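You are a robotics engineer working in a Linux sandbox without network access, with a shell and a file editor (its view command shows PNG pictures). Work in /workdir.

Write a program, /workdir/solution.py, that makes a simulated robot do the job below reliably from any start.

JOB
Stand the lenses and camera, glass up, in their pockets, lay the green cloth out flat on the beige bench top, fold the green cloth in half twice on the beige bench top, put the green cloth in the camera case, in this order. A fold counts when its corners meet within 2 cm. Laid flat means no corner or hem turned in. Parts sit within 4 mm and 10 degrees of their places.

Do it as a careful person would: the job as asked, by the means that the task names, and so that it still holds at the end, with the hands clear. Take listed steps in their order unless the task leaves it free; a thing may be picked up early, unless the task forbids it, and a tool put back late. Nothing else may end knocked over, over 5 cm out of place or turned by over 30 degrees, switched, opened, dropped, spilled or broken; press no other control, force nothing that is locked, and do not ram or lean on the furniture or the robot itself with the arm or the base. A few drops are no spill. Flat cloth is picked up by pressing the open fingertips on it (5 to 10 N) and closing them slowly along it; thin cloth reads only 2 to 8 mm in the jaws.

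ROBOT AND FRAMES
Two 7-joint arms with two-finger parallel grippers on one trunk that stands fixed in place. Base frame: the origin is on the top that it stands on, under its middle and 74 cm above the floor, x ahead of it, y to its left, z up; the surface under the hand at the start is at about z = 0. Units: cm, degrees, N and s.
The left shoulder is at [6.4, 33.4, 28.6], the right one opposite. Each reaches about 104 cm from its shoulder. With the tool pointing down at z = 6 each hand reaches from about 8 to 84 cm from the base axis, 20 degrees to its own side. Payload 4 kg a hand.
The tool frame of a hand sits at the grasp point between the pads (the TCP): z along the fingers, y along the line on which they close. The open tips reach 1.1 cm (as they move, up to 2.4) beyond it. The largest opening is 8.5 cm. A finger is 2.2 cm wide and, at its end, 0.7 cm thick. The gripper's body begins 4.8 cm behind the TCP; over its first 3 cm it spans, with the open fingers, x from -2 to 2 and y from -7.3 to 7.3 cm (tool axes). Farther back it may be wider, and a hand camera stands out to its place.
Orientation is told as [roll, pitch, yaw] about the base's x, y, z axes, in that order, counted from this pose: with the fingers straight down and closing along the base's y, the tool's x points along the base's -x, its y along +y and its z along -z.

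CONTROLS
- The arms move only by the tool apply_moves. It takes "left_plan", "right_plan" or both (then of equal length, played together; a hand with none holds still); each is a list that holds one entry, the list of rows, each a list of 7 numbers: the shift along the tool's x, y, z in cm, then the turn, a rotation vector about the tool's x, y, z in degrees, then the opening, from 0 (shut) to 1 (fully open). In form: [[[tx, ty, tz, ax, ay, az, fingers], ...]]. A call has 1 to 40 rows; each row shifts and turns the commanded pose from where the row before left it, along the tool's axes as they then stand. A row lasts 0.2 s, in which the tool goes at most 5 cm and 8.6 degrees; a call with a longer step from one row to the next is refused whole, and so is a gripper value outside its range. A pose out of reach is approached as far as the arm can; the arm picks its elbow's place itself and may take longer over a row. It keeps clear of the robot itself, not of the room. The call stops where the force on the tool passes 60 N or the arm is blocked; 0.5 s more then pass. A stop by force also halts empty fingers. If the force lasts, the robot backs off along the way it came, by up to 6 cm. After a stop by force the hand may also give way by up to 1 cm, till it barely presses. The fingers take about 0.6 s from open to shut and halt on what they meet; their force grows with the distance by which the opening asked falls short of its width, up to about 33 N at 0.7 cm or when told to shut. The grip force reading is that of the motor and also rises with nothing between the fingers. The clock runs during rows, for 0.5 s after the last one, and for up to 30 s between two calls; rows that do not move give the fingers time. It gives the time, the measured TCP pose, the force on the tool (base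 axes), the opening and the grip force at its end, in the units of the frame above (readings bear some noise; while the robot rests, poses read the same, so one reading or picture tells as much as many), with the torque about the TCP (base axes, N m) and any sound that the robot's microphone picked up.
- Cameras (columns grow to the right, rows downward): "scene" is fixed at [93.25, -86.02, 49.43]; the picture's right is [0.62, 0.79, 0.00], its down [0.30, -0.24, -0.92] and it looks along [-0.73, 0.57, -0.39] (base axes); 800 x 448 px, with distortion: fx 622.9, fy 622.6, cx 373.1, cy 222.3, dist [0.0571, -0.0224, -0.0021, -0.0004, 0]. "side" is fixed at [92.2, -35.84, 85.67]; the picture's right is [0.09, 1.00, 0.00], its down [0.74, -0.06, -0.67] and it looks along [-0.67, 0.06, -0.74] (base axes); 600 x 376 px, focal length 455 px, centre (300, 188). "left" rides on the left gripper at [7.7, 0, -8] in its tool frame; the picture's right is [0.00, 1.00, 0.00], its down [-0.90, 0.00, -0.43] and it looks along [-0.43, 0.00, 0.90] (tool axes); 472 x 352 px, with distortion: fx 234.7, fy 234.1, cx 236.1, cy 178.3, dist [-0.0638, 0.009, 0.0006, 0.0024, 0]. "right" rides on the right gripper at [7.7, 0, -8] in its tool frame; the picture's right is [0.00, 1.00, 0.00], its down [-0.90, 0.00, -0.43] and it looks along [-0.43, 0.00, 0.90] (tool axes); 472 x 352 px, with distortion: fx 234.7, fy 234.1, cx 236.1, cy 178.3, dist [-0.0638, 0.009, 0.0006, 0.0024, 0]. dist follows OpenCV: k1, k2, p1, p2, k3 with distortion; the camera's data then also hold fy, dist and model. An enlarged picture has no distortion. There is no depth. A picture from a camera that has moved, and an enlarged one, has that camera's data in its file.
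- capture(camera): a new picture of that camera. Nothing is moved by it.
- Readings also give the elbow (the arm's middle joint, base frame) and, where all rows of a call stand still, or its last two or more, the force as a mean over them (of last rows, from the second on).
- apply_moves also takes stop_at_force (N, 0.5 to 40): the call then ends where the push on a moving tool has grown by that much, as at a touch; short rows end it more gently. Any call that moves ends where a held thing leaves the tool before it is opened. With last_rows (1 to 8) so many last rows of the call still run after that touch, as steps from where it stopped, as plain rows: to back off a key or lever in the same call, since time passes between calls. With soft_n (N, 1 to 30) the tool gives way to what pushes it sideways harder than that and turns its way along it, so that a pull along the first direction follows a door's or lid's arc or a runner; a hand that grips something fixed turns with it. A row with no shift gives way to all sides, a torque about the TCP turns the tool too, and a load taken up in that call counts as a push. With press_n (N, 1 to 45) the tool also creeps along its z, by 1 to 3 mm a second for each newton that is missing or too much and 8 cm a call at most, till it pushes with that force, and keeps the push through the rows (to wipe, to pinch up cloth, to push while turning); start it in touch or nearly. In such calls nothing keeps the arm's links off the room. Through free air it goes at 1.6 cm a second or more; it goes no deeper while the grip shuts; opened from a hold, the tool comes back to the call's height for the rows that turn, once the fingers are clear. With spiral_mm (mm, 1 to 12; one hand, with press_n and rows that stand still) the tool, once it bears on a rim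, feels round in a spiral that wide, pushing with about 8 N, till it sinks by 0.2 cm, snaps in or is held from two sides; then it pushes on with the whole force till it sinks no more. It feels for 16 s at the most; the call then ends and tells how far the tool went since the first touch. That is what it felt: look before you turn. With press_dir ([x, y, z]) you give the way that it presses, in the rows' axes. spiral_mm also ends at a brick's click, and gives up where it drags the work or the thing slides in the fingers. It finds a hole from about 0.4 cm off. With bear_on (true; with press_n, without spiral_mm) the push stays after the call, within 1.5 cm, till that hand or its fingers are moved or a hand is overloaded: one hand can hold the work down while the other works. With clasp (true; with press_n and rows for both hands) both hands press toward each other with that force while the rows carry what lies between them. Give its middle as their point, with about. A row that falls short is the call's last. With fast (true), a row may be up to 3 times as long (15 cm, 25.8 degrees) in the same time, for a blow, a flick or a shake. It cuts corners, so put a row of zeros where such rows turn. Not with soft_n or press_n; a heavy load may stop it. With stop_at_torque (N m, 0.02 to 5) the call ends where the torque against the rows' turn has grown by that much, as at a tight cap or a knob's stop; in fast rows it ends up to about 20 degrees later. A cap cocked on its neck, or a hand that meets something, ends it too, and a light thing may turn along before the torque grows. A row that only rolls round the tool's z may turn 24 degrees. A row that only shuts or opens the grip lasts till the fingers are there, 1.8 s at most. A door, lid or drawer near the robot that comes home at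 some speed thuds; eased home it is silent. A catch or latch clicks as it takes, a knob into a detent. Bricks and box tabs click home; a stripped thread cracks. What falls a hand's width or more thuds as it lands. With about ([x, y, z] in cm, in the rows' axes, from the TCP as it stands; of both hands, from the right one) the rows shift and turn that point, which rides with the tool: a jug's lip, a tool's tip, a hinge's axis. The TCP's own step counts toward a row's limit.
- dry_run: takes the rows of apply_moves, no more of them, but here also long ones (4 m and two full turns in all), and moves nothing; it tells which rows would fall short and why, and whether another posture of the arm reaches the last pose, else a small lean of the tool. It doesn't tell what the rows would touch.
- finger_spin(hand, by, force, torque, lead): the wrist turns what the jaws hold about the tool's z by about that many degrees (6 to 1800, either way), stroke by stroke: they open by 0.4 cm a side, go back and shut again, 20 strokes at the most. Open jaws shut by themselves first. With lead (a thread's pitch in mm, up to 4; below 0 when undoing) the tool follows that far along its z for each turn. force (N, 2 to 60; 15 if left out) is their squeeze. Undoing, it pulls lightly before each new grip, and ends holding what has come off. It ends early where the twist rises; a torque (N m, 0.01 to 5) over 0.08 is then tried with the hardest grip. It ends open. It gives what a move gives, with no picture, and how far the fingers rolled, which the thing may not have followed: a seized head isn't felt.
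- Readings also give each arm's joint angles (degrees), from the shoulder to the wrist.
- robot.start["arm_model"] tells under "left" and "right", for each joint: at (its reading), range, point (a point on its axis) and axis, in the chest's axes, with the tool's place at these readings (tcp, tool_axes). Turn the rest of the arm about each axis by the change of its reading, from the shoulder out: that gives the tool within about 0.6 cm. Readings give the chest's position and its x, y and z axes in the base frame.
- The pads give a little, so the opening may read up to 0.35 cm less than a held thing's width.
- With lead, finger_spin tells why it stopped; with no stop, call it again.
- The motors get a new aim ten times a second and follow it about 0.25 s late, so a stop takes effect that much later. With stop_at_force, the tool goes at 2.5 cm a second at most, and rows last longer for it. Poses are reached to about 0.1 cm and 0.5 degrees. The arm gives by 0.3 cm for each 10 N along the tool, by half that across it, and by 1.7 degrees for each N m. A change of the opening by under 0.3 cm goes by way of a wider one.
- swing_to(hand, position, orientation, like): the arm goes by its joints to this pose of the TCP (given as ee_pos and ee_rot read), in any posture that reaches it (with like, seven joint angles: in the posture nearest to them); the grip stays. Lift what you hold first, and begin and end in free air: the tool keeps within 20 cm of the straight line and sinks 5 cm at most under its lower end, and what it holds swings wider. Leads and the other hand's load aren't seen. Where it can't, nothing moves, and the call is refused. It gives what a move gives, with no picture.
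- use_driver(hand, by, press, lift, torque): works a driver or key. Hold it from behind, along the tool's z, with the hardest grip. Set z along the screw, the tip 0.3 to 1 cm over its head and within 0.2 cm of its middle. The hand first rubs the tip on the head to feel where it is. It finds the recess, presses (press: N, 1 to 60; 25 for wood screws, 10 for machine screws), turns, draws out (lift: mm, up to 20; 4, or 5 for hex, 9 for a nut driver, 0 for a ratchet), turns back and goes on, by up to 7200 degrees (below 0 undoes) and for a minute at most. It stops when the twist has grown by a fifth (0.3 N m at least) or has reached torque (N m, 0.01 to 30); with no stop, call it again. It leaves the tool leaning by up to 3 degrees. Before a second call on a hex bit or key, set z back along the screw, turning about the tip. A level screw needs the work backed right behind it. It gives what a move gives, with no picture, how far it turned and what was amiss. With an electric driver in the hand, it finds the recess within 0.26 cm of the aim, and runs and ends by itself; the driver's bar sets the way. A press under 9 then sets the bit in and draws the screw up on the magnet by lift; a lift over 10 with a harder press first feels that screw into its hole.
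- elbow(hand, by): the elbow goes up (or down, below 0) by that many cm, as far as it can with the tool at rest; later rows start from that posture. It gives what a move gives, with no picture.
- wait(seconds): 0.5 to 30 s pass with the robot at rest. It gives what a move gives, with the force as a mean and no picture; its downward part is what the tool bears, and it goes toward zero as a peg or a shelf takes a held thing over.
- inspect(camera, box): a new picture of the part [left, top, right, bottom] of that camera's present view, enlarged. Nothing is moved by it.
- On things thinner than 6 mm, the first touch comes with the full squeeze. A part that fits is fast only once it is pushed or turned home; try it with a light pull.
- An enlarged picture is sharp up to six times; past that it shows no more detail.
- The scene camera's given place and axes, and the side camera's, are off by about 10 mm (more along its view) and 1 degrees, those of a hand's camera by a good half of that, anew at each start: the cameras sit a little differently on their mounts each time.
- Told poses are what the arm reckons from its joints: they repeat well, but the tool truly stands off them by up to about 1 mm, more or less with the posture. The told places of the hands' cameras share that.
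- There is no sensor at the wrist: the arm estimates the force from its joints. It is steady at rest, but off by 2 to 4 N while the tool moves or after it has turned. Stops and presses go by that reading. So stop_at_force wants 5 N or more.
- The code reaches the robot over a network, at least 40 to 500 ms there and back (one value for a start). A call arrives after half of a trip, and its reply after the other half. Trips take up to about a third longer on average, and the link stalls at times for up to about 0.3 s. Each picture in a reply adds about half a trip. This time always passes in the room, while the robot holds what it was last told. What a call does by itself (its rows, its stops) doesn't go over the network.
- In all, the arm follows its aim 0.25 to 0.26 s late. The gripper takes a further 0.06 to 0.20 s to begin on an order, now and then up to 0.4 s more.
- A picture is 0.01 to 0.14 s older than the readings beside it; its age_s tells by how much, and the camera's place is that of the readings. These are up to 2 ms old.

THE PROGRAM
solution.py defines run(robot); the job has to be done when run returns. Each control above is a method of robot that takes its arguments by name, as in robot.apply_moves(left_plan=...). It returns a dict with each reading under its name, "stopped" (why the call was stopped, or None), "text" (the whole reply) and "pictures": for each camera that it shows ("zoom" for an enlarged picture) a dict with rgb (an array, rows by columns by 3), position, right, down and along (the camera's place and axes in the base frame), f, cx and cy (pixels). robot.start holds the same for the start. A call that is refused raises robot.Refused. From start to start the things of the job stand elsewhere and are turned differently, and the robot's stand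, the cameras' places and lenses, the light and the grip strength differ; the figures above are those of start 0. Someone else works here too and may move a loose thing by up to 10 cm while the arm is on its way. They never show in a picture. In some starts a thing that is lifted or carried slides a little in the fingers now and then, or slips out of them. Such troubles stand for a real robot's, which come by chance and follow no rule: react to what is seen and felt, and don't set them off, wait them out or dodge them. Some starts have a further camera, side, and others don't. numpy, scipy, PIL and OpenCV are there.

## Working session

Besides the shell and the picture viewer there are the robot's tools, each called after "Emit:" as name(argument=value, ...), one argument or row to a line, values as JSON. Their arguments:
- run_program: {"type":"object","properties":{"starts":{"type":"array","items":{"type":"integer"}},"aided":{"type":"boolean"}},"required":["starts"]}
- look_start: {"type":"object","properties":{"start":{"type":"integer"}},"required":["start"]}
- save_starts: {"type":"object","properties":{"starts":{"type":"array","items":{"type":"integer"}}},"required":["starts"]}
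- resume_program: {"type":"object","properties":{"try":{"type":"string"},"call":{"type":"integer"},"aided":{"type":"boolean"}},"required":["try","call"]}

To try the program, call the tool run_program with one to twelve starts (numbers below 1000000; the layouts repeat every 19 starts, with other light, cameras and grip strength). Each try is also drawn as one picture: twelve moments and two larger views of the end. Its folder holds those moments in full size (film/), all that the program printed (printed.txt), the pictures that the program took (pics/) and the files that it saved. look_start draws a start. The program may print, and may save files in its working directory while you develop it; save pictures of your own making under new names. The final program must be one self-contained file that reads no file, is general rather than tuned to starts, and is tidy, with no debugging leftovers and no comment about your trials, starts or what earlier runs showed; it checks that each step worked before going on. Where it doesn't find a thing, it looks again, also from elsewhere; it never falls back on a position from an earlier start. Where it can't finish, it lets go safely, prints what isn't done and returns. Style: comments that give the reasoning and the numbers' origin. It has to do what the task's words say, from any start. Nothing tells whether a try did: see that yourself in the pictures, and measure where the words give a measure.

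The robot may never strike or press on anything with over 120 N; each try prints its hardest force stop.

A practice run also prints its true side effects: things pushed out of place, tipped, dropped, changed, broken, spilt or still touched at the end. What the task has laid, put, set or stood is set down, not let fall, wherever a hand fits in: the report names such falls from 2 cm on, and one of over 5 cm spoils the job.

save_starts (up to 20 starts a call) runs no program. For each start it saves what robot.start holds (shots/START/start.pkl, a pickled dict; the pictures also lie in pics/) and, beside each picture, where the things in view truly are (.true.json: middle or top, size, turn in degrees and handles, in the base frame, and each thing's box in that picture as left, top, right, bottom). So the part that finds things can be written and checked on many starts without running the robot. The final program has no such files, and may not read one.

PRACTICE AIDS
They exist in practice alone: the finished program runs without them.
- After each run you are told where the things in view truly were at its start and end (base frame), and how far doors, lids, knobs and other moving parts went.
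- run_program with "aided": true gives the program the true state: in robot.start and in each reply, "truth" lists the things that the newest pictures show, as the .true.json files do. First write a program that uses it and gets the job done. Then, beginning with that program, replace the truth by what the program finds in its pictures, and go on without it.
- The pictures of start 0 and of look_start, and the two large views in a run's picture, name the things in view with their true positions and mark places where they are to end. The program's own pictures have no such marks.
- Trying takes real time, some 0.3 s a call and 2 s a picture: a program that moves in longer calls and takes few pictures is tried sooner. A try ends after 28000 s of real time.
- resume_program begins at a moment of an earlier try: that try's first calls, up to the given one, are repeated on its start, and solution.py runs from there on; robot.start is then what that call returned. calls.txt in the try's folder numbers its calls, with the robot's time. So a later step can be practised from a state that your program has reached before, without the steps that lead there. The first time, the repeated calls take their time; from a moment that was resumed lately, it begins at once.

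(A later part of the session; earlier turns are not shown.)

```bash
cd /workdir; ls dev src; cat dev/mock.py; cat dev/mk.sh
```

```text
dev:
b.sh
base0.py
c1.pkl
c1.py
c2.py
c3.py
c4.py
c5.py
c6.py
c7.py
cal6.pkl
cam.py
dv.py
e1.py
e2.py
exp1.py
exp10.py
exp11.py
exp12.py
exp13.py
exp14.py
exp2.py
exp3.py
exp4.py
exp5.py
exp6.py
exp7.py
exp8.py
exp9.py
h_cloth_011.py
hook.py
keys.sh
m.png
m2.png
mk.sh
mock.py
mont.py
p0.py
p1.py
p2.py
p3.py
p4.py
p5.py
p6.py
parts6.pkl
q1.py
q2.py
q3.py
q4.py
res.py
resbase.py
restab.py
scene0.png
scene1.png
side0.png
side1.png
src_017
src_018
src_019
src_020
sum.py
t.py
t1.py
t2.py
t3.py
t4.py
t5.py
t6.py
t7.py
t8.py
t9.py
u1.py
u10.py
u11.py
u12.py
u13.py
u14.py
u15.py
u16.py
u17.py
u18.py
u19.py
u2.py
u20.py
u21.py
u22.py
u23.py
u3.py
u4.py
u5.py
u6.py
u7.py
u8.py
u9.py
v1.py
v2.py
w1.py

src:
a_rig.py
b_case.py
c_parts.py
d_clothsee.py
e_scene.py
f_stow.py
g_pinch.py
h_cloth.py
i_main.py
# kinematic stand-in: checks that the cloth code runs, and its strain / clearance along every row
import sys,os; os.chdir('/tmp')
src=open('/workdir/solution.py').read(); exec(compile(src,'solution.py','exec'))
import builtins; P=builtins.print
CY=float(sys.argv[1]); LAY=int(sys.argv[2]); layout=lambda:LAY
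def log(*a):
    if str(a[0]).startswith(('EXC','Look','VARI','END','SURV','The','Not','All')) or len(sys.argv)>3: P(*a[:4] if a[0]=='SURVEY' else a)
print=log
class R:
    class Refused(Exception): pass
    def __init__(s):
        s.p={'left':(np.array([33,41,36.]),tool_axes(190)),'right':(np.array([33,-54,36.]),tool_axes(140))}; s.w={h:8.5 for h in HANDS}
        pic=dict(rgb=np.zeros((352,472,3),np.uint8),f=235,cx=236,cy=176); s.pics={'left':pic,'right':pic,'zoom':pic}; s.start=s.st(); s.n=0
    def st(s):
        d=dict(stopped=None,text='',clock=0,pictures=s.pics)
        for h in HANDS: d.update({h+'_ee_pos':s.p[h][0],h+'_ee_rot':Rotation.from_matrix(s.p[h][1]@DOWN).as_euler('xyz',degrees=True),h+'_width':max(s.w[h],.25),h+'_force':np.zeros(3),h+'_elbow':[0,0,99],h+'_gripper_force':30})
        return d
    def capture(s,**k): return s.st()
    inspect=capture
    def apply_moves(s,**k):
        n=len(next(v for a,v in k.items() if a.endswith('plan'))[0]); worst={h:0 for h in HANDS}; gap=99; room=99; s.n+=1; q={}
        for i in range(n):
            for h in HANDS:
                if h+'_plan' in k:
                    r=np.array(k[h+'_plan'][0][i]); p,a=s.p[h]; assert length(r[:3])<=5 and length(r[3:6])<=8.6,r
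                    s.p[h]=p+a@r[:3],a@turn(r[3:6],length(r[3:6])); s.w[h]=r[6]*8.5
                    if strain(h,*s.p[h])>worst[h]: worst[h]=strain(h,*s.p[h]); q[h]=(s.p[h][0].round(),np.round(posture(h,*s.p[h])) if worst[h]<9 else None)
                    pts=posed(hand_skin(round(s.w[h],1)),s.p[h]); room=min(room,REL.room(pts+99*np.outer(pts[:,0]>58,UP),0.2))
            B=[arm_balls(h,*s.p[h],s.w[h]) for h in HANDS]; G=length(B[0][0][:,None]-B[1][0])-B[0][1][:,None]-B[1][1]
            if G.min()<gap: gap=G.min(); i0,i1=np.unravel_index(G.argmin(),G.shape); where=(int(i0),B[0][0][i0].round(),int(i1),B[1][0][i1].round(),s.p['left'][0].round(),lean_and_yaw(s.p['left'][1])[0].round())
        for h in HANDS:
            if h+'_plan' in k and s.w[h]==0 and abs(sum(r[5] for r in k[h+'_plan'][0]))>60: P('  roll',s.n,h,round(sum(r[5] for r in k[h+'_plan'][0])))
        if max(worst.values())>1.02 or gap<2 or room<-0.1:
            import traceback
            P('  !',s.n,[f.name for f in traceback.extract_stack()[3:-4]][-4:],{h:(round(w,2),*q[h]) for h,w in worst.items() if w>1.02},'gap %.1f room %.1f'%(gap,room),where if gap<2 else '')
        return s.st()
Rig.look=_look
def gb(self):
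    global REL
    self.case=Case(36.5,CY,0); self.parts={n:self.seat(n) for n in SHAPES}; REL=self.relief()
Scene.get_bearings=gb; Scene.check_pockets=Scene.measure_case=lambda s,h:s.travel(h,viewpoint(h,s.case.strip().mean(0),27,15,180)); Stowing.run=lambda s:None
front_edge=lambda *a:57.5
Outline.shift_in=lambda *a:np.zeros(3)
class FV:
    size=np.array([9999,9999])
    def on_plane(s,r,z): return np.c_[r-200,np.zeros(len(r))]
def poly(c):
    c=np.array(c,float)[:,:2]; return Outline(FV(),np.vstack([np.linspace(a,b,int(length(b-a)*10),endpoint=False) for a,b in zip(c,np.roll(c,-1,0))])+200)
S=dict(n=0,poly=[(15,CY-70),(30,CY-72),(40,CY-60),(22,CY-56)])
_rel=Fingers.release
def rel(self,hands,*a,**k):
    hands=list(hands); l,r=self.tip('left'),self.tip('right'); u=unit(at_height(r-l,0)); w=np.cross(UP,u); S['n']+=1; n=S['n']; m=(l+r)/2
    if len(hands)==1 and n>1: m=r; u=heading(-90); w=heading(0)
    W,D=(35.1,31) if n==2 else (35.1,35.1) if n<4 else (35.1,17.4) if n==4 else (17.4,17.2)
    S['poly']=[l,r,l+20*u+27*w] if n==1 else [m+a*W/2*u+(b*D-1.6)*w for a,b in ((-1,0),(1,0),(1,1),(-1,1))]
    _rel(self,hands,*a,**k)
Fingers.release=rel
_see=Folding.see; Folding.outline_in=lambda *a:None
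def see(self,hand,m,d):
    _see(self,hand,m,d)
    if hand=='left': t=self.fingers.tip('right'); return poly([t,t+(21,4,0),t+(27,12,0),t+(18,15,0)])
    return poly(S['poly'])
Folding.see=see
if hasattr(Fingers,'slide'):
    _sl=Fingers.slide
    def sl(self,o,pinch,shift,turned,*a):
        _sl(self,o,pinch,shift,turned,*a); S['poly']=[pinch.spot+shift+turn(UP,turned)@(at_height(q,0)-pinch.spot) for q in S['poly']]
    Fingers.slide=sl
    def cb(self,hand,*a):
        y=self.left_y; S['poly']=[(38.5,y),(38.5,y-17.5),(56,y-17.5),(56,y)]
        return np.array([56,y-17.5*(hand=='right'),0])
    Folding.corner_below=cb
zoom=lambda *a,**k:None
cl=lambda:dict(own_corners=np.zeros((4,3)))
Folding.ROUNDS=6
run(R())
#!/bin/bash
# mk.sh "CY LAY" "CY LAY" [from-pattern]
export OMP_NUM_THREADS=1; cd /workdir/dev
(python3 mock.py $1 v >/tmp/m0.txt 2>&1) & (python3 mock.py $2 v >/tmp/m1.txt 2>&1); wait
for f in /tmp/m0.txt /tmp/m1.txt; do grep -v "^   #" $f | sed -E 's/^take.*\} /take /; s/np.float64//g; s/array//g' | cut -c1-260 | grep -v "^pinch\|^tail\|^apex\|^HELD\|^stret" | sed '/SURVEY pack/q' | sed -n "/${3:-SURVEY}/,\$p"; echo; done
```

```bash
cd /workdir; cat src/g_pinch.py
```

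```text
# ---------------------------------------------------------------- holding the cloth

# The fingers come down opening cm apart on a line with the bearing way, and meet at spot. At an
# edge the outer one is lower by drop, to reach the bench beside the cloth. route lists the places
# that they are to be carried through, each with the turn (degrees) that they have made by then.
Pinch = collections.namedtuple("Pinch", "spot way opening at_edge drop route")
HOVER = 5.0
# What the shut fingers read: up to 0.03 cm on nothing, up to 0.13 on a fringe that would slip out,
# 0.15 to 0.33 on two to four layers, and over 0.5 if the cloth is wedged across them.
SOMETHING, FIRM, WEDGED = 0.04, 0.135, 0.45


def edge_pinch(place, inward, bite, route=(), drop=0.13):
    """One finger holds the cloth down, bite cm inside its edge; the other sweeps the edge up to it."""
    return Pinch(place + bite * heading(inward), inward, bite + 1.4, True, drop, route)


def ridge_pinch(spot, across, opening):
    """Both fingers stand on the cloth and push up a ridge between them."""
    return Pinch(spot, across, opening, False, 0.0, ())


def clamp_pose(tip, lean, opening):
    """The right hand's pose, pointing down and toward the robot, with the end of the lower pad at tip."""
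    axes = tool_axes(90, lean, 180)
    return tip - axes @ (0, -opening / 2, tip_reach(opening)), axes, opening


class Fingers:
    """Pinches the cloth, carries it and lets it go."""

    def __init__(self, scene):
        self.scene, self.rig = scene, scene.rig

    def tip(self, hand):
        p, axes = self.rig.pose(hand)
        return p + tip_reach(0) * axes[:, 2]

    def holds(self, hand, width=SOMETHING):
        rig = self.rig
        return rig.opening[hand] == 0 and rig.width(hand) > width and rig.squeeze(hand) > 1

    def poses(self, hand, pinch, relief):
        """Costs and poses for touching down, the cheapest first. The tool may only tilt about the
        line on which it closes, so that both fingers touch."""
        way = heading(pinch.way)
        middle = pinch.spot - pinch.at_edge * pinch.opening / 2 * way
        roll = turn(heading(pinch.way - 90), np.degrees(pinch.drop / pinch.opening))
        options = []
        for flip, tilt in itertools.product((90, -90), range(-48, 49, 4)):
            axes = roll @ turn(way, tilt) @ tool_axes(pinch.way + flip)
            p = middle - axes @ (-np.clip(5 * axes[2, 0], -0.7, 0.7), 0, tip_reach(pinch.opening))
            p[2] = self.scene.case.height(middle) - axes[2, 2] * tip_reach(pinch.opening) + 1.1 * abs(axes[2, 0])
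            load = max(strain(hand, p + up * UP, axes) for up in (0, HOVER))
            later = 0
            for place, turned in pinch.route if load < 1.3 else ():
                pose = easy_pose(hand, place, turn(UP, turned) @ axes, pinch.way + turned)
                later = max(later, strain(hand, *pose))
                # A last joint that has to go the long way round would wring the cloth.
                if abs(unwound(hand, *pose)[1] - unwound(hand, p, axes)[1] - turned) > 180:
                    later = 3
            points = posed(hand_skin(round(pinch.opening, 1)), (p, axes))
            blocked = relief.room(points, 0.4) < -0.3 or relief.cramped(points)
            cost = 300 * max(load - 0.97, 0) + 150 * max(later - 0.97, 0) + 2 * load + tilt ** 2 / (20 if pinch.at_edge else 40) + 200 * blocked
            options.append((cost, (p, axes)))
        return sorted(options, key=lambda option: option[0])

    def plan(self, pinches):
        """The cost of these pinches, and poses for them that keep the two hands apart."""
        rig, relief = self.rig, self.scene.relief()
        options = []
        for hand in HANDS:
            if hand in pinches:
                pinch = pinches[hand]
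                follow = pinch.at_edge * pinch.opening / 2 * heading(pinch.way)
                options.append([(cost, (p, axes), arm_balls(hand, p + follow, axes, pinch.opening))
                                for cost, (p, axes) in self.poses(hand, pinch, relief)[:36]])
            else:
                options.append([(0, rig.pose(hand), arm_balls(hand, *rig.pose(hand), rig.width(hand)))])
        cost, left, right = min(((left[0] + right[0] + 20 * max(3 - clearance(left[2], right[2]), 0), left[1], right[1])
                                 for left, right in itertools.product(*options)), key=lambda pair: pair[0])
        return cost, {"left": left, "right": right}

    def approach(self, outline, pinches):
        """Brings each hand named over its pinch; gives the poses, set right by a close look."""
        cost, poses = self.plan(pinches)
        print("take", pinches, cost, [lean_and_yaw(poses[hand][1]) for hand in pinches])
        if cost > 70 * len(pinches):
            raise Trouble("the cloth can't be reached there")
        for hand in sorted(pinches, reverse=True):
            p, axes = poses[hand]
            self.scene.travel(hand, (p + HOVER * UP, axes), round(pinches[hand].opening, 1), other_stays=True)
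            poses[hand] = p + outline.shift_in(self.rig.look(hand), pinches[hand].spot), axes
        return poses

    def take(self, outline, pinches, tries=4):
        """Pinches the cloth with each hand named. A hand that gets no firm hold tries again."""
        poses = self.approach(outline, pinches)
        for roll in (3, -3, 3, -3)[:tries]:
            self.close(pinches, self.touch_down(pinches, poses))
            pinches = {hand: pinch for hand, pinch in pinches.items() if not self.holds(hand, FIRM)}
            if not pinches:
                return
            for hand, pinch in pinches.items():
                p, axes = poses[hand]
                pinches[hand] = pinch._replace(opening=pinch.opening + 0.7)  # a longer stretch buckles sooner
                if pinch.at_edge:  # by turns harder on the bench and on the cloth
                    poses[hand] = p + 0.35 * heading(pinch.way), turn(heading(pinch.way - 90), roll) @ axes
        self.rig.move({hand: [(*raised(self.rig.pose(hand), up), 4.0) for up in (0, 6)] for hand in pinches})
        raise Trouble("the fingers get no firm hold of the cloth")

    def touch_down(self, pinches, poses):
        """Sets the open fingertips down at these poses. Gives what each hand reads for a push of 8 N."""
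        rig = self.rig
        rig.glide({hand: [(*raised(poses[hand], up), pinch.opening) for up in (0.7 + 1.8 * pinch.at_edge, 0.7)]
                   for hand, pinch in pinches.items()}, speed=10, rest=1)
        pushes = {hand: 8 + float(np.clip(rig.force(hand)[2], -2.5, 5)) for hand in pinches}  # nothing is touched yet
        for hand in pinches:
            rig.move({hand: [rig.pose(hand)]}, rest=5, press_n=pushes[hand], press_dir=(-poses[hand][1][2]).tolist())
        return pushes

    def close(self, pinches, pushes):
        """Shuts the fingers along the bench and lifts them off it; those of both hands at once, since
        the cloth follows the first to close."""
        rig, paths = self.rig, {}
        for hand, pinch in pinches.items():
            p, axes = rig.pose(hand)
            # The tool backs off as the closing tips advance, and at an edge it follows the outer finger.
            paths[hand] = [(p + pinch.at_edge * pinch.opening / 2 * heading(pinch.way)
                            - (tip_reach(0) - tip_reach(pinch.opening)) * axes[:, 2], axes, 0.0)]
        rig.move(paths, speed=3, rest=1, press_n=float(np.mean(list(pushes.values()))),
                 press_dir=unit(-sum(rig.pose(hand)[1][2] for hand in pinches)).tolist())
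        for hand in pinches:
            self.tighten(hand)
        rig.move({hand: [raised(rig.pose(hand), 1.2)] for hand in pinches}, speed=3)
        for hand in pinches:
            print("pinch", hand, self.rig.width(hand), self.rig.squeeze(hand), self.tip(hand))

    def tighten(self, hand):
        """Only a first touch under 0.6 cm comes with the full squeeze, so a weak grip is made anew."""
        rig = self.rig
        for up in (0.15, 0.25, 0.25):
            if rig.squeeze(hand) < 14 or rig.width(hand) > WEDGED and up < 0.2:
                print("regrip", rig.width(hand), rig.squeeze(hand))
                rig.move({hand: [(*raised(rig.pose(hand), up), opening) for opening in (rig.width(hand) + 0.4, 0.0)]},
                         rest=1)

    def slide(self, outline, spot, across, shift, turned):
        """Presses the right hand's open fingertips on the cloth, and shifts and turns it on the bench."""
        rig, pinches = self.rig, {"right": ridge_pinch(spot, across, 8.0)}
        push = self.touch_down(pinches, self.approach(outline, pinches))["right"]
        p, axes = rig.pose("right")
        rig.move({"right": [(p + shift, turn(UP, turned) @ axes)]}, speed=6, rest=1, press_n=push,
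                 press_dir=(-axes[2]).tolist())
        rig.move({"right": [raised(rig.pose("right"), 4)]}, speed=10)

    def clamp(self, edge):
        """Takes the corner that hangs over this point of the bench's edge flat between the right hand's
        pads, with all its layers and without a crease. The lower fingertip goes round under it and
        comes up 0.8 cm before the bench; the tool leans as far as the wrist allows."""
        rig = self.rig
        way = [clamp_pose(edge + (out, 0, up), lean, opening) for out, up, lean, opening in (
            (4.4, 4, 25, 8.5), (4.4, -1.5, 25, 8.5), (3.3, -3.4, 34, 8.5), (0.8, -4.5, 42, 8.5),
            (0.8, 1.1, 37, 8.5), (0.8, 1.1, 35, 5.5), (0.8, 1.1, 33, 2.5), (0.8, 1.1, 30, 0))]
        self.scene.travel("right", way[0][:2])
        rig.glide({"right": way[1:]}, speed=6, rest=1)
        self.tighten("right")
        print("clamp", "right", rig.width("right"), rig.squeeze("right"), self.tip("right"))
        if not self.holds("right"):
            raise Trouble("the corner isn't in the fingers")

    def carry(self, ways, speed=15, **options):
        """Takes each hand named through its list of steps, each the arguments of easy_pose."""
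        self.rig.glide({hand: [easy_pose(hand, np.array(tip, float), *more) for tip, *more in way]
                        for hand, way in ways.items()}, speed=speed, **options)
        if not all(map(self.holds, ways)):
            raise Trouble("the cloth has slipped out")

    def release(self, onward, opening=4.0, smooth=False):
        """Opens each hand named and takes it on by its vector, which tips the held end over and outward.
        With smooth, the trailing finger goes as far again, low enough to stroke it flat."""
        rig, ways = self.rig, {}
        for hand, shift in onward.items():
            low = posed(hand_skin(0.0), rig.pose(hand))[:, 2].min()
            steps = [(1, low - 0.3), (1.4, 0.2), (2, 0.2), (2, 8)] if smooth else [(1, low + 0.3), (1, low + 6)]
            ways[hand] = []
            for far, z in [(0, low + 0.1)] * 3 + steps:
                pose = easy_pose(hand, at_height(self.tip(hand) + far * shift, z), rig.pose(hand)[1])
                ways[hand].append((*raised(pose, z - posed(hand_skin(opening), pose)[:, 2].min()), opening))
        rig.move(ways, speed=10)
```

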